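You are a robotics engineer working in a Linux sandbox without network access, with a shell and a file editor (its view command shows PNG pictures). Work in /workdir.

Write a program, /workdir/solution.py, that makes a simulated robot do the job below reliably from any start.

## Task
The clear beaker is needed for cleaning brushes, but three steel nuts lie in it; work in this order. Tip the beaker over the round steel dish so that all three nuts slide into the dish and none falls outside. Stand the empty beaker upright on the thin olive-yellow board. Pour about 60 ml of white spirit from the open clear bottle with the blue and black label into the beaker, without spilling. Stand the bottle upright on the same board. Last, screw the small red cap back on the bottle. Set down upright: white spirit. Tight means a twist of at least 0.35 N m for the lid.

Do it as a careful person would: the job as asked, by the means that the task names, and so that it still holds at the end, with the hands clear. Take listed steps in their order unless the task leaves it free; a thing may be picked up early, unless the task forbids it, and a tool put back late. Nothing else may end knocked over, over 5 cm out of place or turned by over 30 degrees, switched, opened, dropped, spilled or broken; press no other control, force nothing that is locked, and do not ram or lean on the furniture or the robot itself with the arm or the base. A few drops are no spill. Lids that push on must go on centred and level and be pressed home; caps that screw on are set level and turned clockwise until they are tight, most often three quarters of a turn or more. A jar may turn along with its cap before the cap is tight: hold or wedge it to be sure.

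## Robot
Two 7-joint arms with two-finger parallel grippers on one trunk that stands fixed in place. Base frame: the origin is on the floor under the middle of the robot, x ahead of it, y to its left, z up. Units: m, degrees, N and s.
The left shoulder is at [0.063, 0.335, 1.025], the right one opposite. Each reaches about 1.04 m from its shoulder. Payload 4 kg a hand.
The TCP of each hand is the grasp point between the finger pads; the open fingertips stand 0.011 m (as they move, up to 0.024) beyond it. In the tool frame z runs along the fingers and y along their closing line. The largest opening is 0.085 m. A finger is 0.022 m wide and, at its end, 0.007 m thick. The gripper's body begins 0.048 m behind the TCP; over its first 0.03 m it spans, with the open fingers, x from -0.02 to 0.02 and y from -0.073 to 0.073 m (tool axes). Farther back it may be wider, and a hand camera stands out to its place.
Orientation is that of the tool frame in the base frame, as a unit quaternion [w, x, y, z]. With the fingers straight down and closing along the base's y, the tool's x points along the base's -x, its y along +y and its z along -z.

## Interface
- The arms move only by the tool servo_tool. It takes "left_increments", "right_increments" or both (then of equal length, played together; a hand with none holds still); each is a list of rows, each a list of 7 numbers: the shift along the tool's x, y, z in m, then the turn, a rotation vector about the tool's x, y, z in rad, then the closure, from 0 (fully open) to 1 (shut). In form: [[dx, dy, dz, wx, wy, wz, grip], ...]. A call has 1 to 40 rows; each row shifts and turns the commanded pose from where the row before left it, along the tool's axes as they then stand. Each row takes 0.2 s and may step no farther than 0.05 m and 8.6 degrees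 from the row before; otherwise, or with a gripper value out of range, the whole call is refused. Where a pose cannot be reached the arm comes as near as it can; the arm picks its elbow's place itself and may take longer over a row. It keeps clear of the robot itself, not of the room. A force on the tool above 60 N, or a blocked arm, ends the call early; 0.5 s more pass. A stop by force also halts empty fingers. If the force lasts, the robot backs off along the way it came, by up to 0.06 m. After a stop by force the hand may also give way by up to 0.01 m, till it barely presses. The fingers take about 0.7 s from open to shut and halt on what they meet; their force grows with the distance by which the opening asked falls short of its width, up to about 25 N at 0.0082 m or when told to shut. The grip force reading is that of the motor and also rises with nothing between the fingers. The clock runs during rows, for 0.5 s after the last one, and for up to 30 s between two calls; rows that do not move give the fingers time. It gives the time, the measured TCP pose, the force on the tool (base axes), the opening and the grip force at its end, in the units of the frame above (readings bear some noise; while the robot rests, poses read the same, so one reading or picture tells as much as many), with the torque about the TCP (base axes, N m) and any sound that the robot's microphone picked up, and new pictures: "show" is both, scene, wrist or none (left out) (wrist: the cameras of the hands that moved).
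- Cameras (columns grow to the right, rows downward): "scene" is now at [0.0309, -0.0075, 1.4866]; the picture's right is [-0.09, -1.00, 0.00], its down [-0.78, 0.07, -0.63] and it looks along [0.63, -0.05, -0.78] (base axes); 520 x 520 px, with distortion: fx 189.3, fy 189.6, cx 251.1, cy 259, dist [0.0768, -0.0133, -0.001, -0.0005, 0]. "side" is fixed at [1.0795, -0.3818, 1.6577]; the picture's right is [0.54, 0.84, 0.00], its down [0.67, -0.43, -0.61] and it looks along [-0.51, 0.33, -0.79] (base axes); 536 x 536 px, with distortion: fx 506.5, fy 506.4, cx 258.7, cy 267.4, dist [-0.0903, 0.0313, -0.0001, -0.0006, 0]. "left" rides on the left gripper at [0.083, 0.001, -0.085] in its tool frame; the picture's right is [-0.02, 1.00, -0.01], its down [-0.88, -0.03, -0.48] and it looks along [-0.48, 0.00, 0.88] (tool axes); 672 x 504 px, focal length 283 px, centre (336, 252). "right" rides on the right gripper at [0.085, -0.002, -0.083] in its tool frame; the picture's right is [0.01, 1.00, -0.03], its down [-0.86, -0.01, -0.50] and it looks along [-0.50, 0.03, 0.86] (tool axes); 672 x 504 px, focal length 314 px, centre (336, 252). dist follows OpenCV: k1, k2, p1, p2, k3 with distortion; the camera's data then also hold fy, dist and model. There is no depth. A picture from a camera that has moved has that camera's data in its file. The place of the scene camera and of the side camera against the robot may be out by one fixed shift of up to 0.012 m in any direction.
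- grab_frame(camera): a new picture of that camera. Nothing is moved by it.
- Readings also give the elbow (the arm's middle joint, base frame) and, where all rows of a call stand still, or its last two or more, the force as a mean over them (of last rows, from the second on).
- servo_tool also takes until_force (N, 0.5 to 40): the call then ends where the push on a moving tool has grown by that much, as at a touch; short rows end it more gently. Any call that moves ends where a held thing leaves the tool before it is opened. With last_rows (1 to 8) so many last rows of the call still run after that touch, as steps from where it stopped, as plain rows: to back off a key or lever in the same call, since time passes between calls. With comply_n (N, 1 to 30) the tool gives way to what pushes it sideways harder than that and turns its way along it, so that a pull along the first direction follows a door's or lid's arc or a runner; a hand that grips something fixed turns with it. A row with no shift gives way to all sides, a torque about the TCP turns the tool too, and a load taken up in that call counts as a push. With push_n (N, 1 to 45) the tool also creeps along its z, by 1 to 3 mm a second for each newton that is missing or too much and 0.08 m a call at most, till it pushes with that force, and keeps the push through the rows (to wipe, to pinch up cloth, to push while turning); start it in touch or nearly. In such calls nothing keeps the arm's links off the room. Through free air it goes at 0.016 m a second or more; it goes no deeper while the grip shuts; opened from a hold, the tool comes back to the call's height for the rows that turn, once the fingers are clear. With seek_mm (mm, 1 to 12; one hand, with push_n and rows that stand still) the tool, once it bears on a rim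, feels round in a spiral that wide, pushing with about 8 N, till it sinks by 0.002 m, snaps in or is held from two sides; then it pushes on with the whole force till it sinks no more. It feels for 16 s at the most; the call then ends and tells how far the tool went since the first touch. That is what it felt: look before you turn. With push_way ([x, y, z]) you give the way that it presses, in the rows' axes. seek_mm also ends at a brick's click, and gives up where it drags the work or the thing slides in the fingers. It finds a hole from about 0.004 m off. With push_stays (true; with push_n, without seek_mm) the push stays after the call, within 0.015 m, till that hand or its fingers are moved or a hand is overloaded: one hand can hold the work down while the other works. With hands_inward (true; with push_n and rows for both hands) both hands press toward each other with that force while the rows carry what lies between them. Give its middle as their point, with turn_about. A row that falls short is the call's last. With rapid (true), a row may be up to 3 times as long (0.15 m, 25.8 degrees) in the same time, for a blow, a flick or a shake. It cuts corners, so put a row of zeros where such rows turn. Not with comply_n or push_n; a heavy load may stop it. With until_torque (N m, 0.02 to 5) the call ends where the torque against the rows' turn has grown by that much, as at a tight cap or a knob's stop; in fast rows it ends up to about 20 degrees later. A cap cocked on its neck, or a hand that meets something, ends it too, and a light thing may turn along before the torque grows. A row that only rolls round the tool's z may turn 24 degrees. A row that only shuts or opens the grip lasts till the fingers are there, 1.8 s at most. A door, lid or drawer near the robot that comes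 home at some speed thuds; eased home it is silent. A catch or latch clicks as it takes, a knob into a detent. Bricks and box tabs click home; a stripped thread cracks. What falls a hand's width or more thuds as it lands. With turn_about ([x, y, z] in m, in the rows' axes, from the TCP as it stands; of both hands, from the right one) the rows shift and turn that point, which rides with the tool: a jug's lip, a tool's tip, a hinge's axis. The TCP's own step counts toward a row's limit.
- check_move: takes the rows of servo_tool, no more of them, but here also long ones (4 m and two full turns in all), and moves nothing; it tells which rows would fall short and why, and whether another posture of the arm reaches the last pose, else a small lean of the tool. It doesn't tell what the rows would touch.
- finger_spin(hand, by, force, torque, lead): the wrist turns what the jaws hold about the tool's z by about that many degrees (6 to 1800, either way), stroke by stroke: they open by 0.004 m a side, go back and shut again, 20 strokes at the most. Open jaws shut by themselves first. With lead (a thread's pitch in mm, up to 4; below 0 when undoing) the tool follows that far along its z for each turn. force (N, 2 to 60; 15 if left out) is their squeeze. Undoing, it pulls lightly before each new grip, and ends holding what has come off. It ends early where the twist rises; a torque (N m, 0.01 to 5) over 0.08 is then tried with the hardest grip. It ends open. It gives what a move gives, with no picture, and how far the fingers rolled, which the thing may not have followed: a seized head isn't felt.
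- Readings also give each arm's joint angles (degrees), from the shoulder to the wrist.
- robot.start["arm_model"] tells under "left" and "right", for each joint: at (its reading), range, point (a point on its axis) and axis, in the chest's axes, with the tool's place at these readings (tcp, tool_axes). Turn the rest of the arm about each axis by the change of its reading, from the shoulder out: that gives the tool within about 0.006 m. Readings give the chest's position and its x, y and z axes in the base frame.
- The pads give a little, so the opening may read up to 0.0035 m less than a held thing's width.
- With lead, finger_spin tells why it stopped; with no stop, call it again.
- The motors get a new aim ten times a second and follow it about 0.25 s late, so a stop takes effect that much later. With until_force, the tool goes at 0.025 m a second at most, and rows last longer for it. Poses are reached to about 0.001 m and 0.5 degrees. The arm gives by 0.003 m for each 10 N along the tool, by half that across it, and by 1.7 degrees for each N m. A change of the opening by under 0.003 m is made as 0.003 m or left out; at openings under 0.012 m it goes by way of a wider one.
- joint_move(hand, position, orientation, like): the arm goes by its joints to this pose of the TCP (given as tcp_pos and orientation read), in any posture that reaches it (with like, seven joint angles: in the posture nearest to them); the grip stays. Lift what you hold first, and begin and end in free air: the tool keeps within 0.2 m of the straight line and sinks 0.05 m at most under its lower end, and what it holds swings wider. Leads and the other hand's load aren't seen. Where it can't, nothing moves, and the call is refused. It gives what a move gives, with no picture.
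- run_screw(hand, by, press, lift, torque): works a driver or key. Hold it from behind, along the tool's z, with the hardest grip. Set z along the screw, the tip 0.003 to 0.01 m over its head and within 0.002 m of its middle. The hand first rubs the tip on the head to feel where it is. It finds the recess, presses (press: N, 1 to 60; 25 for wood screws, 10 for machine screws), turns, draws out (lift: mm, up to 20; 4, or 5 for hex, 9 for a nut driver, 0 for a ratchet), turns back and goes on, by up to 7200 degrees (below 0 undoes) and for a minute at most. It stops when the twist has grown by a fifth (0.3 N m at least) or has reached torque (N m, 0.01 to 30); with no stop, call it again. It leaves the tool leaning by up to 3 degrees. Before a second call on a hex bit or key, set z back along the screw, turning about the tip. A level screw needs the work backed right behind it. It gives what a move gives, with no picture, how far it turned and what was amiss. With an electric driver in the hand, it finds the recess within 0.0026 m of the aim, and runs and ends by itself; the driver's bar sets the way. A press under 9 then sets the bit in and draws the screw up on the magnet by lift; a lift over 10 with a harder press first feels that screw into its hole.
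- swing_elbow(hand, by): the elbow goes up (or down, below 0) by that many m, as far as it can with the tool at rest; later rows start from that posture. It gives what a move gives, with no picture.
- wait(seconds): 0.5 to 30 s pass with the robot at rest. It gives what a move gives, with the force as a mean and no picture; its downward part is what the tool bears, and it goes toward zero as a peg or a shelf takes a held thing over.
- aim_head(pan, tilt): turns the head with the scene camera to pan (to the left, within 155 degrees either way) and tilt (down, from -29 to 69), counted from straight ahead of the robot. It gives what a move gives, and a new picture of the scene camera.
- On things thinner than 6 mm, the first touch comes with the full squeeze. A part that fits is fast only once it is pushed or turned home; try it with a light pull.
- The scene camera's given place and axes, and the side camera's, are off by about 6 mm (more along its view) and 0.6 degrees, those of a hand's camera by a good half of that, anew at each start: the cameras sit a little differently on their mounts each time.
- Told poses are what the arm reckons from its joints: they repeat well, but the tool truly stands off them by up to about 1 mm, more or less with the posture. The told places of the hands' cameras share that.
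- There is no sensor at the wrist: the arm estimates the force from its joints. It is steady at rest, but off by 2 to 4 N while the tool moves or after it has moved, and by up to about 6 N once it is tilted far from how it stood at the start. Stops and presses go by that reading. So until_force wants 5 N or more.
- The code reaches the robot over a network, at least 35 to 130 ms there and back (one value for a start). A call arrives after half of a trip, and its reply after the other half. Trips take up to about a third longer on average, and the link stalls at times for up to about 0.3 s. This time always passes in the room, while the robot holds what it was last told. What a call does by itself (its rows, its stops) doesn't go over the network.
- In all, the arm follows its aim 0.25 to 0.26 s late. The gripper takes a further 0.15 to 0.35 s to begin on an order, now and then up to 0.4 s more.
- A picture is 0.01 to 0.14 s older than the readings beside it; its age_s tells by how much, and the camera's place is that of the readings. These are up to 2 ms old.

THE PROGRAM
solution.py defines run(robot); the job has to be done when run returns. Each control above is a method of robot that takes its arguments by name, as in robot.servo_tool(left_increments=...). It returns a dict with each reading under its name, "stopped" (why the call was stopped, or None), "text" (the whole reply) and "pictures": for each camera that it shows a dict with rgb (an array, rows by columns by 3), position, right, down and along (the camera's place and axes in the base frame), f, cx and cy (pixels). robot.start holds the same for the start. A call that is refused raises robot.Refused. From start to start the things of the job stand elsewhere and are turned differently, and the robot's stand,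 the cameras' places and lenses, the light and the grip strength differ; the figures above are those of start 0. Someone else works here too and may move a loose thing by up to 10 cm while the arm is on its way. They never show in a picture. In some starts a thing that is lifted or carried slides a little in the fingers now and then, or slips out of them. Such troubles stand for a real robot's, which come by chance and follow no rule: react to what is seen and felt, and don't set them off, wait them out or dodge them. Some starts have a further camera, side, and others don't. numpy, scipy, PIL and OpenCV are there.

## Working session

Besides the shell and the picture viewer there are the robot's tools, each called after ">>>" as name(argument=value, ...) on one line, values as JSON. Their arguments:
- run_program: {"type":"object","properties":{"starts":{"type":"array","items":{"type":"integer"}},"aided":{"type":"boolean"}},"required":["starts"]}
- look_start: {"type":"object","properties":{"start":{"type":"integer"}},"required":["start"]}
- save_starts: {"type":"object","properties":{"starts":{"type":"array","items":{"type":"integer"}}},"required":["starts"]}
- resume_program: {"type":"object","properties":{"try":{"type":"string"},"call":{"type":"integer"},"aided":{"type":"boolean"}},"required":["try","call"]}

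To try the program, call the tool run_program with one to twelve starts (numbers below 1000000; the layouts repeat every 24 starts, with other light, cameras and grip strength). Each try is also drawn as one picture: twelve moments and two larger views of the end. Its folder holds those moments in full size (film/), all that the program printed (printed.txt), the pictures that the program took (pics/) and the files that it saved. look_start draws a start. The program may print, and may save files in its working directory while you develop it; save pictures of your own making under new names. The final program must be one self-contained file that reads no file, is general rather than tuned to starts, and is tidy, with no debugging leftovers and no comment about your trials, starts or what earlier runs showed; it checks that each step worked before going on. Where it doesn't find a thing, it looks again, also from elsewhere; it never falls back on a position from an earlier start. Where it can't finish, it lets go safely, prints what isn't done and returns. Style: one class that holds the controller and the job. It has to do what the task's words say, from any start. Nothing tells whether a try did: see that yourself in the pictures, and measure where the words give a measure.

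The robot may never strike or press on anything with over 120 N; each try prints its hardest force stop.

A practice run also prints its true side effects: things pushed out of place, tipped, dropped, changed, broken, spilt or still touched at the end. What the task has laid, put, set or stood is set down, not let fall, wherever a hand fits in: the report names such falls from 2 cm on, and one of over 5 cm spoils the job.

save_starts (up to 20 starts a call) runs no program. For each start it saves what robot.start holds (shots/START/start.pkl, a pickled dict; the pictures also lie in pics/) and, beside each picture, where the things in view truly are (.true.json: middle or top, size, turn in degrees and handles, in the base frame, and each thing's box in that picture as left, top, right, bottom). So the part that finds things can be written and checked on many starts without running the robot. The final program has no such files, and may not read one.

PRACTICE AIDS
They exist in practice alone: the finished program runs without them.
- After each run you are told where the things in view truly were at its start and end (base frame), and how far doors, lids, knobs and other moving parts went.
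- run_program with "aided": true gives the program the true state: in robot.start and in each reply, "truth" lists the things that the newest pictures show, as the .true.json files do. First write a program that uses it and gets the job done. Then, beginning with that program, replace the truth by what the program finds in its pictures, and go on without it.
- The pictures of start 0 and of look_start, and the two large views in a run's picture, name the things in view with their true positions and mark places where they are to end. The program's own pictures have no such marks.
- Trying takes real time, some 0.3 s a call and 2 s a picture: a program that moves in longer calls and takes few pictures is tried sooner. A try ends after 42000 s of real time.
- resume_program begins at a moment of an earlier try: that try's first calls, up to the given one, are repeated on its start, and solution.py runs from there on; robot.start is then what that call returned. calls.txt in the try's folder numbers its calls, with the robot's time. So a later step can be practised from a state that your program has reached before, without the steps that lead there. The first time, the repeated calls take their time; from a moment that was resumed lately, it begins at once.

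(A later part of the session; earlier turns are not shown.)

```bash
cd /workdir && cat src/c_ctrl.py
```

```text
class Job:
    """The arms' controller, the perception and the steps of the job.

    A thing that isn't found raises LookupError, a move or grip that fails RuntimeError.
    """

    def __init__(self, robot):
        self.robot = robot
        self.now = robot.start
        model = robot.start["arm_model"]
        joints = np.array(model["left"]["point"] + [model["left"]["tcp"]])
        self.links = np.linalg.norm(np.diff(joints[1::2], axis=0), axis=1)
        chest = np.array(robot.start["chest position"])
        self.shoulder = {hand: chest + model[hand]["point"][1] for hand in HANDS}
        self.sense = {hand: -np.sign(model[hand]["axis"][0][2]) for hand in HANDS}
        self.goal = {hand: self.pose(hand) for hand in HANDS}
        self.opening = dict.fromkeys(HANDS, JAW_SPAN)
        self.load = dict.fromkeys(HANDS)
        self.mount_error = {hand: np.eye(4) for hand in HANDS}
        self.first_views = [self.view(hand, robot.start["pictures"][hand]) for hand in HANDS]
        self.white = {}
        self.outline = {name: [(colour, side, ring(*size)) for colour, side, *size in rings]
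                        for name, rings in RINGS.items()}
        self.bench = None
        self.back = None
        self.board = None
        self.at = {}
        self.missing = None
        self.tilt = 68.0
        self.amount = 0.0
        self.cap_home = None
        self.cap_pose = None
        self.stroke = None
        self.cap_grip = None

    # ---------------------------------------------------------------- controller

    def pose(self, hand):
        w, x, y, z = self.now[f"{hand}_orientation"]
        return frame(self.now[f"{hand}_tcp_pos"], Rotation.from_quat([x, y, z, w]).as_matrix())

    def rows(self, hand, poses):
        """Rows of servo_tool that lead from the commanded pose through these poses."""
        poses = np.concatenate([[self.goal[hand]], poses])
        steps = np.linalg.inv(poses[:-1]) @ poses[1:]
        closure = np.full(len(steps), np.clip(1 - self.opening[hand] / JAW_SPAN, 0, 1))
        turns = Rotation.from_matrix(steps[:, :3, :3]).as_rotvec()
        return np.column_stack([steps[:, :3, 3], turns, closure]).tolist()

    def servo(self, hand, poses, **options):
        """One call with a row for each pose. Tells whether it ran to its end."""
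        options[f"{hand}_increments"] = self.rows(hand, poses)
        self.now = self.robot.servo_tool(**options)
        short = any("out of reach" in key for key in self.now)
        self.goal[hand] = self.pose(hand) if short or self.now["stopped"] else poses[-1]
        if short and gap(self.goal[hand], poses[-1])[0] > 0.008:
            raise RuntimeError(f"the {hand} arm cannot reach far enough")
        return not self.now["stopped"]

    def move(self, hand, way, step=0.025, swing=6.0):
        """Follow a way through free air, starting and stopping gently."""
        way = [self.goal[hand], *way]
        marks = mileage(way, step, swing)
        ends = np.linspace(0, marks[-1], int(marks[-1] // 38) + 2)
        for begin, end in zip(ends, ends[1:]):
            count = int(np.ceil(end - begin)) + 2
            rank = np.arange(1, count + 1)
            progress = np.cumsum(np.minimum(3, np.minimum(rank, rank[::-1])))
            at = begin + (end - begin) * progress / progress[-1]
            if not self.servo(hand, between(way, marks, at)):
                raise RuntimeError(self.now["stopped"])

    def swing_to(self, hand, pose):
        """Go to a pose by the joints, which also unwinds the arm."""
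        x, y, z, w = Rotation.from_matrix(pose[:3, :3]).as_quat().tolist()
        try:
            self.now = self.robot.joint_move(
                hand=hand, position=pose[:3, 3].tolist(), orientation=[w, x, y, z],
                like=self.posture(hand, pose[None])[0][0].tolist())
        except self.robot.Refused:
            if self.back and self.cost(hand, dense([self.goal[hand], pose]), self.load[hand]) > 10:
                raise
            self.move(hand, [pose])
        self.goal[hand] = self.pose(hand) if self.now["stopped"] else pose
        if self.now["stopped"]:
            raise RuntimeError(self.now["stopped"])

    def lower(self, hand, depth, force=6.0):
        """Go down until something bears the hand or its load. Tells whether something did."""
        drops = np.arange(0.002, depth + 0.001, 0.002)
        poses = [shifted(self.goal[hand], -drop * UP) for drop in drops]
        return not self.servo(hand, poses, until_force=force)

    def jaws(self, hand, opening):
        """Ask for an opening; gives the opening and the grip force once they have settled."""
        self.opening[hand] = opening
        for _ in range(2):
            self.servo(hand, [self.goal[hand]] * 2)
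        return self.now[f"{hand}_grip_width"], self.now[f"{hand}_grip_force"]

    def squeeze(self, hand):
        """Grip the thin-walled bottle gently, but in one go: the jaws chatter at a light touch."""
        felt = self.jaws(hand, 2 * RADIUS["bottle"] - 0.0115)[1]
        if 5 < felt < 11:
            felt = self.jaws(hand, self.opening[hand] - 0.0031)[1]
        if felt < 6:
            raise RuntimeError("the bottle is not between the fingers")

    def pinch(self, hand, name):
        width, felt = self.jaws(hand, 0.0)
        if abs(width - 2 * RADIUS[name]) > 0.005 or felt < 6:
            raise RuntimeError(f"the {name} is not between the fingers")

    # ---------------------------------------------------------------- planning

    def posture(self, hand, poses):
        """Elbow-up joint angles along these poses, and the wrist's distance from the shoulder."""
        upper, fore, tool = self.links
        wrist = poses[:, :3, 3] - tool * poses[:, :3, 2] - self.shoulder[hand]
        reach = np.linalg.norm(wrist, axis=1)
        bend = np.arccos(np.clip((reach**2 - upper**2 - fore**2) / (2 * upper * fore), -1, 1))
        lean = (np.arccos(wrist[:, 2] / reach)
                - np.arctan2(fore * np.sin(bend), upper + fore * np.cos(bend)))
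        pan = np.radians(azimuth(wrist))
        forearm = Rotation.from_euler("ZYZ", np.c_[pan, lean + bend, np.full(len(pan), np.pi)])
        rest = forearm.inv().as_matrix() @ poses[:, :3, :3]
        side = -1 if rest[0, 0, 2] < rest[0, 2, 0] else 1
        roll = np.arctan2(side * rest[:, 1, 2], side * rest[:, 0, 2])
        flex = -side * np.arccos(np.clip(rest[:, 2, 2], -1, 1))
        spin = np.arctan2(side * rest[:, 2, 1], -side * rest[:, 2, 0])
        sense = self.sense[hand]
        joints = np.c_[-sense * pan, lean, 0 * pan, bend, sense * roll, flex, sense * spin]
        return np.degrees(joints), reach

    def forward(self, hand, joints):
        """Tool poses for rows of joint angles, good to about two centimetres."""
        sense = self.sense[hand]
        joints = joints * [-sense, 1, sense, 1, sense, 1, sense]
        rotation, position = Rotation.identity(), self.shoulder[hand]
        for index, length in enumerate(self.links):
            rotation *= Rotation.from_euler("ZY", joints[:, 2 * index:2 * index + 2], degrees=True)
            position = position + rotation.apply(length * UP)
        rotation *= Rotation.from_euler("Z", joints[:, 6:] + 180, degrees=True)
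        return np.array([frame(*pair) for pair in zip(position, rotation.as_matrix())])

    def body(self, hand, load):
        """Spheres round a hand and its load, in the tool frame."""
        spheres = HAND_SPHERES.copy()
        if load is None:
            return spheres
        own = LOAD_SPHERES[load.name]
        return np.vstack([spheres, np.c_[carried(load.seat, own[:, :3]), own[:, 3]]])

    def crowding(self, hand, poses, load=None, ignore=(), floor=0.016):
        """How far the hand and its load come too near to things, at the worst of these poses."""
        spheres = self.body(hand, load)
        points, radii = carried(poses, spheres[:, :3]), spheres[:, 3]
        height = points[..., 2] - radii - self.bench
        normal, limit = self.back
        lacks = [floor - height[:, :len(HAND_SPHERES)].min(), 0.005 - height.min(),
                 0.02 - (limit - points @ normal - radii).min()]
        for name, foot in self.at.items():
            if name not in ignore:
                out = np.linalg.norm(points[..., :2] - foot[:2], axis=-1) - RADIUS[name]
                over = points[..., 2] - foot[2] - HEIGHT[name]
                distance = (np.hypot(np.maximum(out, 0), np.maximum(over, 0))
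                            + np.minimum(np.maximum(out, over), 0))
                lacks.append(0.02 - (distance - radii).min())
        others = self.body(OTHER[hand], self.load[OTHER[hand]])
        centres = carried(self.goal[OTHER[hand]], others[:, :3])
        apart = np.linalg.norm(points[:, :, None] - centres, axis=-1)
        lacks.append(0.03 - (apart - radii[:, None] - others[:, 3]).min())
        return np.sum((np.maximum(lacks, 0) / 0.01) ** 2)

    def strain(self, hand, poses):
        """How near the arm comes to its joints' ends or to a straight wrist at these poses."""
        joints, reach = self.posture(hand, poses)
        roll, flex, spin = np.abs(np.unwrap(joints[:, 4:].T, period=360))
        lacks = [(0.29 - reach.min()) / 0.015, (reach.max() - 0.69) / 0.015,
                 (flex.max() - 103) / 5, (32 - flex.min()) / 12,
                 (roll.max() - 125) / 20, (spin.max() - 140) / 10]
        return np.sum(np.maximum(lacks, 0) ** 2)

    def cost(self, hand, way, load=None, **allowances):
        poses = np.asarray(way)
        return self.strain(hand, poses) + self.crowding(hand, poses, load, **allowances)

    def bearing(self, hand, point):
        return azimuth(point - self.shoulder[hand])

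    def travel(self, hand, pose):
        """Go to a pose by the joints, rising first and coming down last as far as is needed."""
        start, load = self.goal[hand], self.load[hand]
        now = np.array(self.now[f"{hand}_joint angles"])

        def price(rises):
            first, last = shifted(start, rises[0] * UP), shifted(pose, rises[1] * UP)
            arc = self.forward(hand, np.linspace(now, self.posture(hand, last[None])[0][0], 16))
            arc[:, :3, 3] += np.linspace((first - arc[0])[:3, 3], (last - arc[-1])[:3, 3], 16)
            ends = sum(self.cost(hand, dense(leg), load) for leg in ([start, first], [last, pose]))
            return ends + 2 * sum(rises) + 2 * self.crowding(hand, arc, load)

        before, after = min(product((0, 0.05, 0.12, 0.2, 0.3), repeat=2), key=price)
        if before:
            self.move(hand, [shifted(start, before * UP)])
        self.swing_to(hand, shifted(pose, after * UP))
        if after:
            self.move(hand, [pose])

    def route(self, hand, start, end):
        """The best way for carrying the hand's load upright between two poses."""
        outward = heading(self.bearing(hand, (start + end)[:3, 3] / 2))
        share = np.linspace(0, 1, 13)
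        plans = []
        for rise, bulge in product((0, 0.02, 0.05, 0.11), (0, 0.04, -0.04, 0.09, -0.09, -0.14)):
            middle = between([start, end], [0, 1], share)
            middle[:, :3, 3] += bulge * np.sin(np.pi * share)[:, None] * outward
            middle[:, 2, 3] = np.maximum(middle[:, 2, 3], end[2, 3] + rise)
            way = [start, *middle, end]
            price = self.cost(hand, dense(way), self.load[hand]) + 6 * rise + 2 * abs(bulge)
            plans.append((price, way))
        return cheapest(plans)

    def side_grasp(self, hand, name, foot, styles):
        """The best grasp from the side on a thing, among these (height, pitch) styles."""
        plans = []
        for (rank, (height, pitch)), skew in product(enumerate(styles), range(-60, 61, 10)):
            grasp = frame(foot + height * UP, aim(self.bearing(hand, foot) + skew, pitch))
            way = [grasp, backed(grasp, STAND_OFF / 2), backed(grasp, STAND_OFF),
                   self.overlook(grasp)]
            price = self.cost(hand, way, ignore=[name]) + (skew / 60) ** 2 + 0.3 * rank
            plans.append((price, grasp))
        return cheapest(plans)

    @staticmethod
    def overlook(grasp):
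        """A pose behind and above a side grasp, from which the camera sees the whole thing."""
        pose = backed(grasp, STAND_OFF + 0.03, 0.11)
        return turned(pose, pose[:3, 3], pose[:3, 1], -12)

    def upright(self, hand, foot, yaw):
        """Tool pose that holds the load upright on this spot, the fingers pointing to yaw."""
        tool = np.linalg.inv(self.load[hand].seat)
        return frame(foot, turn(UP, yaw - pointing(tool))) @ tool

    def tilted(self, hand, target, stage, side, yaw):
        """Tool pose that holds the load tilted toward a target, the fingers pointing to yaw.

        The stage is the tilt, the lip's height over the target and how far short of it the
        lip stays. The load leans to the azimuth side, counted from the fingers.
        """
        tilt, height, short = stage
        name, tool = self.load[hand].name, np.linalg.inv(self.load[hand].seat)
        lip = HEIGHT[name] * UP + MOUTH[name] * heading(0)
        tool = frame(-lip, turn(UP, -pointing(tool) - side)) @ tool
        tool = frame(-short * heading(0), turn([0, 1, 0], tilt)) @ tool
        return frame(target + height * UP, turn(UP, yaw - azimuth(tool[:3, 2]))) @ tool

    def tipping(self, hand, name, stages, sides):
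        """The best (side, yaw) for tipping the hand's load over a thing."""
        target, plans = self.at[name], []
        for (rank, side), skew in product(enumerate(sides), range(-50, 51, 10)):
            style = side, self.bearing(hand, target) + skew
            way = np.array([self.tilted(hand, target, stage, *style) for stage in stages])
            price = self.cost(hand, way, self.load[hand], ignore=[name]) + self.crowding(hand, way)
            plans.append((price + (skew / 60) ** 2 + 0.2 * rank, style, way))
        for _, style, way in sorted(plans, key=lambda plan: plan[0])[:12]:
            if self.reachable(hand, way):
                return style
        raise RuntimeError(f"the arm cannot tip its load over the {name}")

    def reachable(self, hand, way):
        """Ask the robot whether the arm can follow a way from where it is."""
        way = [self.goal[hand], *way]
        marks = mileage(way, 0.03, 10)
        rows = self.rows(hand, between(way, marks, np.linspace(0, marks[-1], 41)[1:]))
        reply = self.robot.check_move(**{f"{hand}_increments": rows})
        return not any("would fall short" in key for key in reply)
```

```bash
cd /workdir && cat src/d_see.py
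```

```text
    # ---------------------------------------------------------------- cameras

    def view(self, hand, picture):
        axes = np.column_stack([picture["right"], picture["down"], picture["along"]])
        return SimpleNamespace(
            hand=hand, rgb=picture["rgb"].astype(np.float32), tints={}, focal=picture["f"],
            centre=np.array([picture["cx"], picture["cy"]]) - 0.5, tool=self.pose(hand),
            mount=np.linalg.inv(self.pose(hand)) @ frame(picture["position"], axes))

    def look(self, hand):
        return self.view(hand, self.robot.grab_frame(camera=hand)["pictures"][hand])

    def camera(self, view):
        return view.tool @ self.mount_error[view.hand] @ view.mount

    def project(self, view, points):
        camera = self.camera(view)
        local = (points - camera[:3, 3]) @ camera[:3, :3]
        return view.centre + view.focal * local[..., :2] / np.maximum(local[..., 2:], 1e-3)

    def cast(self, view, pixels, height):
        """Where the rays through these pixels meet a level plane."""
        camera = self.camera(view)
        rays = np.c_[(pixels - view.centre) / view.focal, np.ones(len(pixels))] @ camera[:3, :3].T
        return camera[:3, 3] + rays * (height - camera[2, 3]) / rays[:, 2:]

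    def tinted(self, view, colour):
        if colour not in view.tints:
            view.tints[colour] = tint(view.rgb / self.white[view.hand], colour)
        return view.tints[colour]

    def sample(self, view, colour, points):
        return lookup(self.tinted(view, colour), self.project(view, points))

    def votes(self, views, colour, points, strength=0.5):
        """In how many of the views each of these points has a colour."""
        return sum(self.sample(view, colour, points) > strength for view in views)

    def around(self, view, colour, curves, reach):
        """A colour's strength about this far left, right, ahead and behind along some curves."""
        pixels = self.project(view, curves)
        distance = np.linalg.norm(curves - self.camera(view)[:3, 3], axis=-1, keepdims=True)
        ahead = unit(np.gradient(pixels, axis=-2)) * (1.2 + reach * view.focal / distance)
        left = ahead[..., ::-1] * [1, -1]
        return [lookup(self.tinted(view, colour), pixels + offset)
                for offset in (left, -left, ahead, -ahead)]

    def balance(self, views):
        """Take the bench's colour as each camera's white."""
        points = lattice(np.arange(0.6, 0.85, 0.01), np.arange(-0.3, 0.6, 0.01), self.bench)
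        for hand in HANDS:
            seen = [lookup(view.rgb, self.project(view, points))
                    for view in views if view.hand == hand]
            self.white[hand] = np.nanmedian(seen, axis=(0, 1, 2))

    def find_mount(self, views):
        """Find how far a camera is shifted on its hand by where it sees the open fingers."""
        rgb = np.exp(np.mean([np.log(view.rgb + 1) for view in views], axis=0))
        still = SimpleNamespace(**{**vars(views[0]), "rgb": rgb, "tints": {}, "tool": np.eye(4)})
        ends = np.concatenate([PAD_EDGES, PAD_EDGES[:, ::-1] * [1, -1, 1]])
        edges = np.linspace(ends[:, 0], ends[:, 1], 8, axis=1)

        def score(shifts, coarse):
            curves = edges - shifts[:, None, None]
            left, right, *_ = self.around(still, "dark", curves, 0.001 * coarse)
            return np.nan_to_num(left - right).mean(axis=(1, 2))

        self.mount_error[still.hand][:3, 3] += search(score, [0.014] * 3, [0.002] * 3)[0]

    def matches(self, views):
        """Pairs of views, with the pixels at which both show the same stains of the bench."""
        points = lattice(np.arange(0.45, 1, 0.0015), np.arange(-0.55, 0.75, 0.0015), self.bench)
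        seeds = np.float32(np.mgrid[20:850:16, 20:350:16].reshape(2, -1).T)
        maps = []
        for view in views:
            grey = np.nan_to_num(self.sample(view, "dark", points), nan=-9)
            plain = (np.abs(grey) < 0.7) & (self.sample(view, "olive", points) < 0.5)
            grain = blurred(grey, 1.2) - blurred(grey, 5)
            grain /= np.sqrt(blurred(grain**2, 9)) + 1e-4
            maps.append((view, np.uint8(np.clip(128 + 40 * grain, 0, 255)),
                         lookup(cv2.blur(np.float32(plain), (35, 35)), seeds) > 0.99))
        for (first, one, plain), (second, other, also_plain) in combinations(maps, 2):
            here = seeds[plain & also_plain]
            if len(here) > 5:
                there, found, error = cv2.calcOpticalFlowPyrLK(
                    one, other, here, None, winSize=(31, 31), maxLevel=2)
                places = np.array([lookup(points, here), lookup(points, there)])
                good = (found[:, 0] > 0) & (error[:, 0] < 22) & np.isfinite(places[1, :, 0])
                yield [(view, self.project(view, place[good]))
                       for view, place in zip((first, second), places)]

    def calibrate(self, views):
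        """Find how the cameras truly sit on the hands, and the bench's height."""
        def agreement(height):
            grid = lattice(np.arange(0.4, 1, 0.005), np.arange(-0.6, 0.7, 0.005), height)
            votes = self.votes(views, "olive", grid)
            return np.sum(votes**3) / (np.sum(votes) + 1)

        def misfit(values):
            self.bench = values[6]
            for hand, twist in zip(HANDS, values[:6].reshape(2, 3)):
                self.mount_error[hand][:3, :3] = Rotation.from_rotvec(twist).as_matrix()
            gaps = [np.subtract(*(self.cast(*side, self.bench)[:, :2] for side in pair)).ravel()
                    for pair in pairs]
            return np.concatenate([*gaps, 0.15 * values[:6]])

        heights = np.arange(0.66, 0.86, 0.005)
        self.bench = heights.mean()
        self.balance(views)
        for hand in HANDS:
            self.find_mount([view for view in views if view.hand == hand])
        self.bench = max(heights, key=agreement)
        values = np.append(np.zeros(6), self.bench)
        for _ in range(2):
            pairs = list(self.matches(views))
            values = least_squares(misfit, values, loss="cauchy", f_scale=0.001).x
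            misfit(values)

    # ---------------------------------------------------------------- finding things

    def likeness(self, views, name, poses, slack):
        """How much of a thing's outline each view shows, for each of these poses of it."""
        scores = []
        for view, (colour, side, curve) in product(views, self.outline[name]):
            curves, reach = carried(poses, curve), slack + (0.0018 if side == "on" else 0.0003)
            left, right, ahead, behind = self.around(view, colour, curves, reach)
            if side == "on":
                contrast = np.minimum(ahead, behind) - np.maximum(left, right)
            elif side == "beside":
                contrast = np.abs(left - right) - np.abs(ahead - behind)
            else:
                outward = curves - curves.mean(axis=1, keepdims=True)
                near = np.sum(outward * (self.camera(view)[:3, 3] - curves), axis=-1) > 0
                sign = np.where(near == (side == "above"), 1, -1)
                contrast = sign * (left - right) - np.abs(ahead - behind)
            scores.append(np.tanh(np.fmax(contrast, 0) / CONTRAST[colour]).mean(axis=-1))
        return np.reshape(scores, (len(views), -1, len(poses))).mean(axis=1)

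    def locate(self, views, name, pose, spans):
        """Shift a thing from a pose to where the views show it; also gives each view's score."""
        sight = np.mean([unit(pose[:3, 3] + self.outline[name][-1][2].mean(axis=0)
                              - self.camera(view)[:3, 3]) for view in views], axis=0)
        axes = np.array([pose[:3, 0], pose[:3, 1], unit(sight)])

        def score(offsets, coarse):
            shifts = offsets @ axes
            seen = self.likeness(views, name, shifted(pose, shifts), 0.002 * coarse)
            return np.sum(seen**2, axis=0) - 0.02 * (shifts[:, 2] / 0.005) ** 2

        pose = shifted(pose, search(score, [*spans, 0], [0.004] * 3)[0] @ axes)
        return pose[:3, 3], self.likeness(views, name, pose[None], 0.0003)[:, 0]

    def find_back(self, views):
        """The front of the green machine limits how far the hands may reach."""
        grid = lattice(np.arange(0.6, 1.25, 0.005), np.arange(-0.3, 0.9, 0.005), self.bench)
        points = grid[cv2.medianBlur(np.uint8(self.votes(views, "green", grid) >= 2), 5) > 0]
        if not len(points):
            raise LookupError("the back of the bench is not in sight")
        depths = points @ heading(np.arange(-16, 17)).T
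        fronts = np.percentile(depths, 0.3, axis=0)
        best = np.argmax(np.sum(depths < fronts + 0.015, axis=0))
        self.back = heading(best - 16), fronts[best] - 0.045

    def find_board(self, views):
        """Fit a rectangle round the olive patch on the bench that is most like the board."""
        top, (normal, limit) = self.bench + BOARD_SIZE[2], self.back
        grid = lattice(np.arange(0.35, 1.05, 0.0015), np.arange(-0.55, 0.4, 0.0015), top)
        boxes = []
        for strength in (0.3, 0.55, 0.85):
            votes = self.votes(views, "olive", grid, strength) * (grid @ normal < limit + 0.03)
            count, labels, stats, _ = cv2.connectedComponentsWithStats(
                cv2.medianBlur(np.uint8(votes >= max(2, votes.max() / 2)), 7))
            boxes += [cv2.minAreaRect(np.float32(1000 * grid[labels == label][:, :2]))
                      for label in range(1, count) if stats[label, cv2.CC_STAT_AREA] > 8000]
        misfits = [np.abs(np.sort(box[1]) / 1000 - BOARD_SIZE[:2]).max() for box in boxes]
        if min(misfits, default=1) > 0.03:
            raise LookupError("the board is not in sight")
        box = boxes[np.argmin(misfits)]
        middle, sides = np.array(box[:2]) / 1000
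        self.board = SimpleNamespace(middle=np.append(middle, top), length=max(sides),
                                     width=min(sides), axis=heading(box[2] + 90 * np.argmax(sides)))
        corners = np.c_[cv2.boxPoints(box) / 1000 - middle, np.zeros(4)]
        self.outline["board"] = [("olive", "beside", np.linspace(start, end, 14)[1:-1])
                                 for start, end in zip(corners, np.roll(corners, 1, axis=0))]

    def lookout(self, hand, index=0, focus=None):
        """A pose from which a hand overlooks the bench, or looks at one place on it."""
        place, yaw, pitch = LOOKOUTS[hand][index]
        if focus is not None:
            sight = unit(focus - place)
            yaw = np.clip(azimuth(sight), -55, 55)
            pitch = np.clip(np.degrees(np.arcsin(-sight[2])) - 15, 20, 55)
        return frame(place, aim(yaw, pitch))

    def look_around(self, focus=None):
        """Views from all lookouts of the free hands."""
        free, views = [hand for hand in LOOKOUTS if self.load[hand] is None], []
        go = self.swing_to if self.back is None else self.travel
        for hand in free:
            go(hand, self.lookout(hand))
        for hand, index in product(free, (1, 2, 0)):
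            go(hand, self.lookout(hand, index, focus))
            views.append(self.look(hand))
        return views

    def find(self, name, views, near=None):
        """Search for a thing near a place, or else all over the bench."""
        if name == "board":
            self.find_board(views)
            return
        middle, spans = ([0.7, 0.05], (0.26, 0.62)) if near is None else (near[:2], (0.2, 0.2))
        place, scores = self.locate(views, name, frame([*middle, self.bench]), spans)
        if name == "cap":
            self.cap_pose = self.cap_lie(views, place)
            scores = self.likeness(views, name, self.cap_pose[None], 0.0003)[:, 0]
        if np.sort(scores)[-2] < 0.25:
            raise LookupError(f"the {name} is not in sight")
        self.at[name] = place

    def cap_lie(self, views, place):
        """The pose of the cap at a place: upright, upside down or on its side."""
        def poses(offsets):
            rotations = turn(UP, offsets[:, 2]) @ turn([0, 1, 0], tilt)
            middles = (place + offsets) * [1, 1, 0] + (self.bench + rest) * UP
            return frame(middles, rotations) @ frame(-half * UP)

        def score(offsets, coarse):
            return np.sum(self.likeness(views, "cap", poses(offsets), 0.002 * coarse) ** 2, axis=0)

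        def hollowness(view, end):
            facing = unit(end[:3, 3] - self.camera(view)[:3, 3]) @ end[:3, 2]
            rings = carried(end, np.array([ring(0.0148, 0), ring(0.008, 0)]))
            rim, middle = np.median(lookup(view.rgb, self.project(view, rings))[..., 0], axis=1)
            return max(facing - 0.3, 0) * np.nan_to_num(0.87 - middle / (rim + 1))

        half, fits = HEIGHT["cap"] / 2, []
        for tilt, rest in ((0, half), (90, RADIUS["cap"])):
            offset, seen = search(score, [0.012, 0.012, tilt], [0.004, 0.004, 15])
            fits.append((-seen, poses(offset[None])[0]))
        pose = cheapest(fits)
        ends = pose, pose @ frame(2 * half * UP, turn([0, 1, 0], 180))
        return max(ends, key=lambda end: sum(hollowness(view, end) for view in views))

    def survey(self):
        """Find the bench and all things; look again from elsewhere for what isn't seen."""
        views = self.first_views + self.look_around()
        self.calibrate(views)
        self.find_back(views)
        for name in ("board", *RADIUS):
            try:
                self.find(name, views)
            except LookupError:
                self.find(name, [view for side in (-0.3, 0.4)
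                                 for view in self.look_around(np.array([0.7, side, self.bench]))])
        self.cap_home = self.at["cap"].copy()

    def find_missing(self):
        name, place = self.missing
        views = self.look_around(place)
        try:
            self.find(name, views, place)
        except LookupError:
            self.find(name, views + self.look_around())
        self.missing = None

    def spotted(self, name, place, views):
        """Where a thing is that should be at this place. The last view is the newest.

        No other place nearby may look much more like it. The dish is seen past the beaker in
        the hand, whose rim looks alike, so it is judged by its own outline alone.
        """
        found, scores = self.locate(views, name, frame(place), (0.008, 0.008))
        if name == "dish":
            rim = self.sample(views[-1], "dark", found + ring(RADIUS[name], HEIGHT[name]))
            needed = 0.4 * np.isfinite(rim).mean()
        else:
            rival, (its_score,) = self.locate(views[-1:], name, frame(place), (0.11, 0.11))
            needed = 0.7 * its_score if np.linalg.norm(rival - found) > 0.01 else 0
        if scores[-1] < max(needed, 0.12):
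            self.missing = name, place
            raise LookupError(f"the {name} is not where it was")
        return found if len(views) > 1 or np.linalg.norm(found - place) > 0.005 else place

    def track(self, name, views):
        self.at[name] = self.spotted(name, self.at[name], views)

    def find_neck(self, views):
        """Take the standing bottle's place from its neck."""
        place, scores = self.locate(views, "neck", frame(self.at["bottle"]), (0.016, 0.016))
        if scores.max() < 0.06:
            raise LookupError("the bottle's neck is not in sight")
        self.at["bottle"] = place

    def pivot(self, view):
        """The angle by which the tilted bottle has turned between the finger pads, if it has."""
        def score(offsets, coarse):
            angle, across, along = offsets.T
            poses = (self.pose("right") @ frame(np.outer(across, [0, 1, 0]), turn([0, 1, 0], angle))
                     @ self.load["right"].seat @ frame(np.outer(along, UP)))
            seen = self.likeness([view], "collar", poses, 0.002 * coarse + 0.0003)[0]
            return seen - 20 * np.abs(along)

        (angle, _, _), seen = search(score, [24, 0.012, 0], [2, 0.004, 0.004])
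        if seen < 0.18:
            raise LookupError("the bottle's collar is not in sight")
        return angle if abs(angle) > 3.5 else 0.0

    def check_load(self, hand):
        """Make sure that the load is still held. Tells how far it has slid since the last look."""
        load, view, width = self.load[hand], self.look(hand), self.now[f"{hand}_grip_width"]
        squash = (width + 0.0025) / (2 * RADIUS["bottle"]) if load.name == "bottle" else 1
        tool = view.tool @ np.diag([1, squash, 1, 1])
        axes = np.array([load.seat[:3, 2], np.cross([0, 1, 0], load.seat[:3, 2])])

        def score(slips, coarse):
            poses = tool @ shifted(load.seat, slips @ axes)
            seen = self.likeness([view], load.name, poses, 0.0015 * coarse + 0.0003)[0]
            return seen * np.exp(-np.sum((slips / [0.08, 0.02]) ** 2, axis=1))

        slip, seen = search(score, [0.042, 0.009], [0.003, 0.003])
        if seen < 0.07 or width < 1.5 * RADIUS[load.name]:
            raise RuntimeError(f"the {load.name} has slipped from the fingers")
        if seen < 1.25 * search(score, [0, 0], [0.0007, 0.0007])[1]:
            slip = np.zeros(2)
        load.seat, load.slid = shifted(load.seat, slip @ axes), load.slid + slip
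        return np.linalg.norm(slip)

    def beaker_is_empty(self):
        view = self.look("left")
        places = lattice(*[np.arange(-25, 26) / 1000] * 2, 0)
        places = places[np.linalg.norm(places, axis=-1) < 0.025]
        poses = view.tool @ self.load["left"].seat @ frame(places)
        return self.likeness([view], "nut", poses, 0.0003).max() < 0.46

    def gauge(self, view):
        """The millilitres in the beaker, and how bluish its bottom is.

        The first drops lay a bluish film on the olive board; more liquid shows as a pale band
        on the beaker's front wall, whose wavy top is followed column by column.
        """
        foot, pitch = self.at["beaker"], 0.0003
        front = azimuth(self.camera(view)[:3, 3] - foot) + np.arange(-55, 55, 0.5)
        wall = foot + 0.033 * heading(front) + np.arange(-35, 200)[:, None, None] * pitch * UP
        colours = np.log(np.nan_to_num(lookup(view.rgb, self.project(view, wall))) + 8)
        haze = np.mean(colours[50:150] @ [-1, 0, 1])
        pale = cv2.morphologyEx(blurred(colours @ [0.25, 0.25, 0.5], 2), cv2.MORPH_OPEN,
                                np.ones((9, 25)))
        rises = pale[8:70] - pale[:62]
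        upward = np.argmax(rises, axis=0) + np.arange(10, 170)[:, None]
        dimmest = np.minimum.accumulate(np.take_along_axis(pale, upward, axis=0))
        falls = dimmest[:-8] - dimmest[8:]
        banded = np.minimum(rises.max(axis=0), falls.max(axis=0)) > 0.07
        if banded.mean() < 0.4:
            return 0.0, haze
        depths = (np.argmax(falls, axis=0)[banded] + 10) * pitch
        return ML_PER_METRE * np.percentile(depths, [30, 50, 70]).mean(), haze

    def contents(self):
        """The gauge's mean over a few views, which evens out the sloshing, and the last view."""
        views = [self.look("left") for _ in range(3)]
        return *np.mean([self.gauge(view) for view in views], axis=0), views[-1]
```

```bash
cd /workdir && cat src/e_job.py
```

```text
    # ---------------------------------------------------------------- handling

    def approach(self, hand, name, styles):
        """Bring the open fingers round a standing thing, watching it on the way."""
        grasp = self.side_grasp(hand, name, self.at[name], styles)
        grip, views = shifted(grasp, -self.at[name]), []
        self.travel(hand, self.overlook(grasp))
        for way, step in (([(STAND_OFF + 0.015, 0.03), (STAND_OFF, 0)], 0.025),
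                          ([(STAND_OFF - 0.012, 0), (0, 0)], 0.012)):
            views.append(self.look(hand))
            self.track(name, views)
            grasp = shifted(grip, self.at[name])
            self.move(hand, [backed(grasp, *offsets) for offsets in way], step=step)

    def withdraw(self, hand):
        """Open the fingers and take them from round a thing: up if they point down, else back."""
        grasp = self.goal[hand]
        if grasp[2, 2] < -0.6:
            self.jaws(hand, max(self.opening[hand], 0.062))
            self.move(hand, [shifted(grasp, 0.06 * UP)], step=0.015)
            self.jaws(hand, JAW_SPAN)
        else:
            self.jaws(hand, JAW_SPAN)
            self.move(hand, [backed(grasp, STAND_OFF), self.overlook(grasp)], step=0.018)

    def close_on(self, hand, name):
        if name == "bottle":
            self.squeeze(hand)
        else:
            self.pinch(hand, name)
        across = self.goal[hand][:3, 1]
        self.at[name] += across * (across @ (self.pose(hand)[:3, 3] - self.at[name]))

    def lift(self, hand, name):
        """Grip the thing between the fingers and raise it a little."""
        self.close_on(hand, name)
        origin = frame(self.at.pop(name))
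        self.load[hand] = SimpleNamespace(name=name, origin=origin, slid=0.0, way_back=[],
                                          seat=np.linalg.inv(self.pose(hand)) @ origin)
        self.guide(hand, [shifted(origin, CARRY_HEIGHT * UP)], step=0.01)

    def guide(self, hand, way, step=0.02):
        """Move the load through these poses of its own, and make up for a slide in the fingers."""
        load = self.load[hand]
        self.move(hand, way @ np.linalg.inv(load.seat), step=step, swing=5)
        if self.check_load(hand):
            self.move(hand, way[-1:] @ np.linalg.inv(load.seat), step=0.01)

    def carry(self, hand, pose):
        """Carry the load upright to where this tool pose would hold it, looking at it often."""
        way = dense(self.route(hand, self.goal[hand], pose)) @ self.load[hand].seat
        for part in np.array_split(way, len(way) // 7 + 1):
            self.guide(hand, part)

    def take(self, hand, name, styles):
        if self.load[hand] is None:
            self.approach(hand, name, styles)
            self.lift(hand, name)

    def set_down(self, hand):
        """Lower the load from its carrying height till it stands, and let go of it."""
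        if not (self.lower(hand, CARRY_HEIGHT - 0.014, force=15) or self.lower(hand, 0.07)):
            raise RuntimeError("nothing bears the load")
        load, self.load[hand] = self.load[hand], None
        self.at[load.name] = (self.pose(hand) @ load.seat)[:3, 3]
        self.jaws(hand, JAW_SPAN)

    def put_back(self, hand):
        load = self.load[hand]
        self.carry(hand, shifted(load.origin, CARRY_HEIGHT * UP) @ np.linalg.inv(load.seat))
        self.set_down(hand)
        self.withdraw(hand)

    def spot(self, name):
        """Where on the board a thing is to stand; the bottle gets the end that is handier."""
        ends = [self.board.middle + side * (self.board.length / 2 - 0.054) * self.board.axis
                for side in (-1, 1)]
        shun = self.shoulder["right"] if name == "beaker" else self.at["beaker"]
        return max(ends, key=lambda end: np.linalg.norm(end - shun))

    def on_board(self, name):
        offset = self.at[name] - self.board.middle
        along, across = abs(offset @ self.board.axis), abs(offset @ np.cross(UP, self.board.axis))
        return max(along - self.board.length / 2, across - self.board.width / 2) < -0.035

    def put_on_board(self, hand):
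        name, plans = self.load[hand].name, []
        spot = self.spot(name)
        for skew in range(-60, 61, 10):
            pose = self.upright(hand, spot, self.bearing(hand, spot) + skew)
            way = [backed(pose, share * STAND_OFF) for share in (0, 0.5, 1)]
            plans.append((self.cost(hand, way) + (skew / 60) ** 2, pose))
        self.carry(hand, shifted(cheapest(plans), (CARRY_HEIGHT - BOARD_SIZE[2]) * UP))
        self.board.middle = self.spotted("board", self.board.middle, [self.look(OTHER[hand])])
        drift = (self.spot(name) - spot) * [1, 1, 0]
        if np.linalg.norm(drift) > 0.008:
            self.carry(hand, shifted(self.goal[hand], drift))
        self.set_down(hand)
        self.move(hand, [backed(self.goal[hand], STAND_OFF, 0.002)], step=0.015)
        self.track(name, [self.look(hand)])
        self.move(hand, [backed(self.goal[hand], 0.02, 0.03)])
        if not self.on_board(name):
            raise RuntimeError(f"the {name} does not stand on the board")

    def bring_over(self, hand, name, stages, sides):
        """Carry the load to a receiver and tilt it to 60 degrees; gives the style of tipping."""
        def check_grip():
            if self.slid_far(hand):
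                raise RuntimeError(f"the {load.name} has slid too far in the fingers")

        load = self.load[hand]
        check_grip()
        style = self.tipping(hand, name, stages, sides)
        self.carry(hand, self.tilted(hand, self.at[name], stages[0], *style))
        check_grip()
        self.track(name, [self.look("left")])
        way = [self.tilted(hand, self.at[name], stage, *style)
               for stage in stages if stage[0] <= 60] @ load.seat
        load.way_back = way[::-1]
        self.guide(hand, way)
        check_grip()
        self.spotted(name, self.at[name], [self.look("left")])
        return style

    def slid_far(self, hand):
        return np.linalg.norm(self.load[hand].slid) > 0.003 + HEIGHT[self.load[hand].name] / 11

    def straighten(self, hand):
        """Take a tilted load back upright by the way that it came."""
        load = self.load[hand]
        cosine = (self.goal[hand] @ load.seat)[2, 2]
        way, load.way_back = [pose for pose in load.way_back if pose[2, 2] > cosine + 0.01], []
        if way:
            self.guide(hand, way)

    # ---------------------------------------------------------------- the beaker

    def empty_beaker(self):
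        self.take("left", "beaker", BEAKER_GRASPS)
        style = self.bring_over("left", "dish", TIP_STAGES, (50, -50, 60, -60, 40, -40))
        way = [self.tilted("left", self.at["dish"], stage, *style) for stage in TIP_STAGES]
        self.move("left", way[3:5], swing=5)
        self.move("left", way[5:], swing=2)
        self.now = self.robot.wait(seconds=0.5)
        self.move("left", way[:1:-1], step=0.02)
        self.straighten("left")
        if not self.beaker_is_empty():
            raise RuntimeError("a nut is still in the beaker")

    def stand_beaker(self):
        self.take("left", "beaker", BEAKER_GRASPS)
        self.put_on_board("left")

    # ---------------------------------------------------------------- the white spirit

    def watch_beaker(self):
        """Put the left camera where it sees the beaker's wall and the bottle's mouth."""
        foot, plans = self.at["beaker"], []
        for skew in range(-40, 21, 10):
            pose = backed(frame(foot, aim(self.bearing("left", foot) + skew, 5)), 0.10, 0.075)
            plans.append((self.cost("left", [pose]) + ((skew + 10) / 40) ** 2, pose))
        self.travel("left", cheapest(plans))
        self.track("beaker", [self.look("left")])

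    def meter(self, pose_at):
        """Tilt the bottle on in steps till the dose, with what is on its way, has run.

        Tells whether it got that far; it breaks off if the bottle turns in the fingers.
        """
        readings, limit, wet = [], POUR_STAGES[-1, 0], False
        while self.tilt < limit:
            amount, haze, view = self.contents()
            if self.pivot(view):
                return False
            readings.append((self.now["clock"], amount, haze))
            if not wet and (amount > 0 or haze - readings[0][2] > 0.04):
                limit, wet = min(limit, self.tilt + 5.5), True
            seconds, gain, _ = np.subtract(readings[-1], readings[-3:][0])
            flow = np.clip(gain / max(seconds, 1), 0.5, 14)
            time_left = (DOSE - amount) / flow - AFTERFLOW_TIME
            if time_left < 0.9:
                time.sleep(max(time_left, 0))
                break
            if time_left < 2.5:
                self.now = self.robot.wait(seconds=0.5)
                continue
            steps = (0.5, 1.0) if not wet else (0.45,) if amount < 0.75 * DOSE else (0.3,)
            if not self.servo("right", [pose_at(self.tilt + step) for step in steps]):
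                raise RuntimeError(self.now["stopped"])
            self.tilt += steps[-1]
        return True

    def pour(self):
        def pose_at(tilt):
            stage = [np.interp(tilt, POUR_STAGES[:, 0], column) for column in POUR_STAGES.T]
            return self.tilted("right", self.at["beaker"], stage, *style)

        self.watch_beaker()
        self.take("right", "bottle", BOTTLE_GRASPS)
        style = self.bring_over("right", "beaker", POUR_STAGES, (70, 80, 60, 50))
        load, metered = self.load["right"], False
        for _ in range(4):
            load.seat = turned(load.seat, np.zeros(3), [0, 1, 0], self.pivot(self.look("left")))
            if self.amount > DOSE - 5 or metered and not self.amount:
                break
            way = [pose_at(max(self.tilt - 13, 60)), pose_at(self.tilt)]
            self.move("right", way, step=0.008, swing=2)
            try:
                metered = self.meter(pose_at)
            finally:
                self.servo("right", [pose_at(self.tilt - back) for back in (4, 9, 13, 15)])
                self.tilt -= 2
            self.now = self.robot.wait(seconds=0.5)
            self.amount = self.contents()[0]
        self.straighten("right")

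    def stand_bottle(self):
        self.travel("left", self.lookout("left", 1))
        self.take("right", "bottle", BOTTLE_GRASPS)
        self.put_on_board("right")

    # ---------------------------------------------------------------- the cap

    def topple_plan(self):
        """A way (there, on with the cap, away) for giving a fallen cap a quarter turn.

        The side of the cap that the fingers point to comes to lie below. A cap on its side whose
        open end faces the robot is righted by way of lying upside down.
        """
        half, top = HEIGHT["cap"] / 2, self.cap_pose[:3, 2]
        middle, plans = self.cap_pose[:3, 3] + half * top, []
        on_side = abs(top[2]) < 0.5
        before, after = (RADIUS["cap"], half) if on_side else (half, RADIUS["cap"])
        yaws = azimuth(top) + np.arange(0, 360, 180 if on_side else 20)
        for yaw, swivel, spot in product(yaws, range(-90, 91, 30), (self.cap_home, middle)):
            tips = middle + (after - 0.0085) * heading(yaw) - (before - 0.0105) * UP
            grasp = frame(tips, aim(yaw, 38)) @ frame(-0.022 * UP)
            steep, end = (turned(grasp, middle, heading(yaw + 90), angle) for angle in (52, 90))
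            across = frame([*spot[:2], self.bench + after], turn(UP, swivel)) @ frame(-middle)
            way = [shifted(pose, rise * UP) for pose, rise in (
                (steep, 0.06), (grasp, 0.04), (grasp, 0), (grasp, 0.02), (steep, 0.025),
                (across @ steep, 0.025), (across @ end, 0.02), (across @ end, 0.001),
                (across @ end, 0.045), (across @ steep, 0.06))]
            price = self.cost("right", dense(way), ignore=["cap"], floor=0)
            detour = abs(swivel) / 90 + (spot is middle) + 25 * max(top @ heading(yaw), 0)
            plans.append((price + detour, way))
        way = cheapest(plans)
        return way[:3], way[3:8], way[8:]

    def topple_cap(self):
        there, on, away = self.topple_plan()
        self.travel("right", there[0])
        if not self.reachable("right", there + on + away):
            raise RuntimeError("the arm cannot turn the cap over")
        self.missing = "cap", self.at["cap"]
        self.opening["right"] = 0.062
        self.move("right", there, step=0.012)
        self.pinch("right", "cap")
        self.move("right", on, step=0.008)
        self.jaws("right", 0.05)
        self.move("right", away, step=0.012)
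        self.jaws("right", JAW_SPAN)
        self.find_missing()

    def cap_plan(self):
        """The best grasp on the cap, and the yaws at which a stroke begins and ends."""
        cap, neck, plans = self.at["cap"], self.at["bottle"] + CAP_SEAT * UP, []
        for rank, (pitch, stroke) in enumerate(CAP_GRASPS):
            sine, cosine = np.sin(np.radians(pitch)), np.cos(np.radians(pitch))
            tool = frame([-0.012 * cosine, 0, 0.004 + 0.023 * sine + 0.011 * cosine], aim(0, pitch))
            picks, strokes = [], []
            for skew in range(-90, 91, 15):
                grasp = frame(cap, turn(UP, self.bearing("right", cap) + skew)) @ tool
                way = [grasp, shifted(grasp, 0.05 * UP), shifted(grasp, 0.11 * UP)]
                picks.append((self.cost("right", way, ignore=["cap"], floor=0) + (skew / 90) ** 2,
                              grasp))
                yaws = self.bearing("right", neck) + skew + np.linspace(stroke, -stroke, 5) / 2
                way = [frame(neck, turn(UP, yaw)) @ tool for yaw in yaws]
                way = self.beside_neck(way[0]) + way
                strokes.append((self.cost("right", way, ignore=["bottle"]) + (skew / 90) ** 2,
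                                yaws[[0, -1]]))
            pick, swing = (min(each, key=lambda plan: plan[0]) for each in (picks, strokes))
            plans.append((pick[0] + swing[0] + 0.3 * rank, (pick[1], swing[1])))
        return cheapest(plans)

    @staticmethod
    def beside_neck(seated):
        """Two poses over that of the seated cap, from which the cap does not hide the neck."""
        behind = backed(seated, 0.01 + 0.05 * seated[2, 0], 0.055)
        return [shifted(behind, side * behind[:3, 1]) for side in (0.03, -0.03)]

    def take_cap(self):
        grasp, self.stroke = self.cap_plan()
        grip, views = shifted(grasp, -self.at["cap"]), []
        self.travel("right", shifted(grasp, 0.11 * UP))
        self.opening["right"] = 0.062
        for heights, step in (([0.03], 0.02), ([0.02, 0], 0.008)):
            views.append(self.look("right"))
            self.track("cap", views)
            grasp = shifted(grip, self.at["cap"])
            self.move("right", [shifted(grasp, height * UP) for height in heights], step=step)
        self.track("cap", views + [self.look("right")])
        self.lift("right", "cap")

    def seat_cap(self):
        """Set the cap level on the neck, whose place is taken from two views beside it."""
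        def over(clearance):
            foot = self.at["bottle"] + (CAP_SEAT + clearance) * UP
            return self.upright("right", foot, self.stroke[0])

        def seated():
            return abs(self.pose("right")[2, 3] - over(0)[2, 3]) < 0.008

        self.travel("right", over(0.055))
        for _ in range(4):
            self.check_load("right")
            views = []
            for pose in self.beside_neck(over(0)):
                self.move("right", [pose])
                views.append(self.look("right"))
            self.find_neck(views)
            self.move("right", [over(0.045), over(0.024)], step=0.012)
            if self.lower("right", 0.034, force=7):
                if not seated():
                    down = self.goal["right"][:3, :3].T @ -UP
                    self.servo("right", [self.goal["right"]] * 2, push_n=7, seek_mm=4,
                               push_way=down.tolist())
                    self.goal["right"] = self.pose("right")
                if seated():
                    cap = (self.goal["right"] @ self.load["right"].seat)[:3, 3]
                    self.at["bottle"][:2], self.load["right"] = cap[:2], None
                    self.cap_grip = shifted(self.goal["right"], -self.at["bottle"])
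                    return
            self.move("right", [over(0.055)], step=0.01)
        self.put_back("right")
        self.missing = "cap", self.at["cap"]
        raise RuntimeError("the cap does not go on the neck")

    def twist(self, angle, **options):
        """Turn the right hand about the neck, following the thread."""
        angles = np.linspace(0, angle, int(abs(angle) / 6) + 2)[1:]
        poses = [shifted(turned(self.goal["right"], self.at["bottle"], UP, each),
                         each / 360 * 0.003 * UP) for each in angles]
        self.servo("right", poses, **options)

    def screw_cap(self):
        """Turn the cap stroke by stroke till the hands have twice felt that it is tight."""
        def torque():
            return (self.now["right_wrist_torque"][2] - 2 * self.now["left_wrist_torque"][2]) / 3

        begin, end = self.stroke
        parts, felt = int(np.ceil((begin - end) / 45)), 0
        for _ in range(int(900 / (begin - end))):
            idle = torque()
            for _ in range(parts):
                self.twist((end - begin) / parts, until_torque=1.2)
                felt += torque() - idle > TIGHT
                if felt == 2:
                    return
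            self.jaws("right", 0.048)
            self.twist((begin - pointing(self.goal["right"]) + 90) % 360 - 90)
            self.pinch("right", "cap")
        raise RuntimeError("the cap does not get tight")

    def cap_bottle(self):
        for _ in range(5):
            if self.cap_pose[2, 2] < 0.5:
                self.topple_cap()
        if self.load["right"] is None:
            self.travel("right", self.lookout("right"))
        self.approach("left", "bottle", STEADYING_GRASPS)
        self.close_on("left", "bottle")
        if self.cap_grip is None:
            if self.load["right"] is None:
                self.take_cap()
            self.seat_cap()
        else:
            self.travel("right", shifted(self.cap_grip, self.at["bottle"] + 0.06 * UP))
            self.move("right", [shifted(self.cap_grip, self.at["bottle"])], step=0.012)
            self.pinch("right", "cap")
        self.screw_cap()
        self.withdraw("right")
        self.withdraw("left")

    # ---------------------------------------------------------------- the whole job

    def step_back(self):
        """Take the hands clear and see that both things still stand on the board."""
        self.travel("right", self.lookout("right", 0, self.board.middle))
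        self.travel("left", self.lookout("left", 0, self.board.middle))
        views = [self.look(hand) for hand in HANDS]
        for name in ("beaker", "bottle"):
            self.at[name], scores = self.locate(views, name, frame(self.at[name]), (0.016, 0.016))
            if scores.max() < 0.2 or not self.on_board(name):
                raise RuntimeError(f"the {name} is no longer seen on the board")

    def recover(self):
        """After a mishap: right the loads, free the hands and find what has gone astray."""
        for hand in reversed(HANDS):
            load = self.load[hand]
            if load is not None and self.holds(hand):
                self.straighten(hand)
                continue
            if load is not None:
                place = np.append((self.pose(hand) @ load.seat)[:2, 3], self.bench)
                self.at[load.name], self.missing, self.load[hand] = place, (load.name, place), None
            hemmed_in = self.back and self.crowding(hand, self.goal[hand][None])
            if hemmed_in or self.opening[hand] < JAW_SPAN:
                self.withdraw(hand)
        for hand in HANDS:
            if self.load[hand] is not None and (self.missing or self.slid_far(hand)):
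                self.put_back(hand)
        if self.missing:
            self.find_missing()

    def holds(self, hand):
        width, felt = self.jaws(hand, self.opening[hand])
        return felt > 5 and width > 1.5 * RADIUS[self.load[hand].name]

    def attempt(self, what, action, *arguments):
        """Carry out an action; tells whether it worked."""
        try:
            action(*arguments)
        except (LookupError, RuntimeError, ValueError, self.robot.Refused) as trouble:
            print(f"Could not {what}: {trouble}")
            return False
        return True

    def run(self):
        plan = [("find the things", self.survey),
                ("tip the nuts into the dish", self.empty_beaker),
                ("stand the beaker on the board", self.stand_beaker),
                ("pour 60 ml of white spirit", self.pour),
                ("stand the bottle on the board", self.stand_bottle),
                ("screw the cap on", self.cap_bottle),
                ("check the result", self.step_back)]
        steps, mishaps = plan, 0
        while steps and mishaps < 7:
            if self.attempt(*steps[0]):
                steps, mishaps = steps[1:], 0
                continue
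            mishaps += 1
            if not any(self.attempt("recover", self.recover) for _ in range(3)):
                break
        for hand in HANDS:
            if self.load[hand] is not None:
                self.attempt("put the load back", self.put_back, hand)
        undone = [what for what, action in plan if (what, action) in steps
                  or action == self.pour and abs(self.amount - DOSE) > DOSE / 6]
        print(f"The beaker holds about {self.amount:.0f} ml.")
        print("Not done: " + "; ".join(undone) if undone else "The job is done.")


def run(robot):
    Job(robot).run()
```

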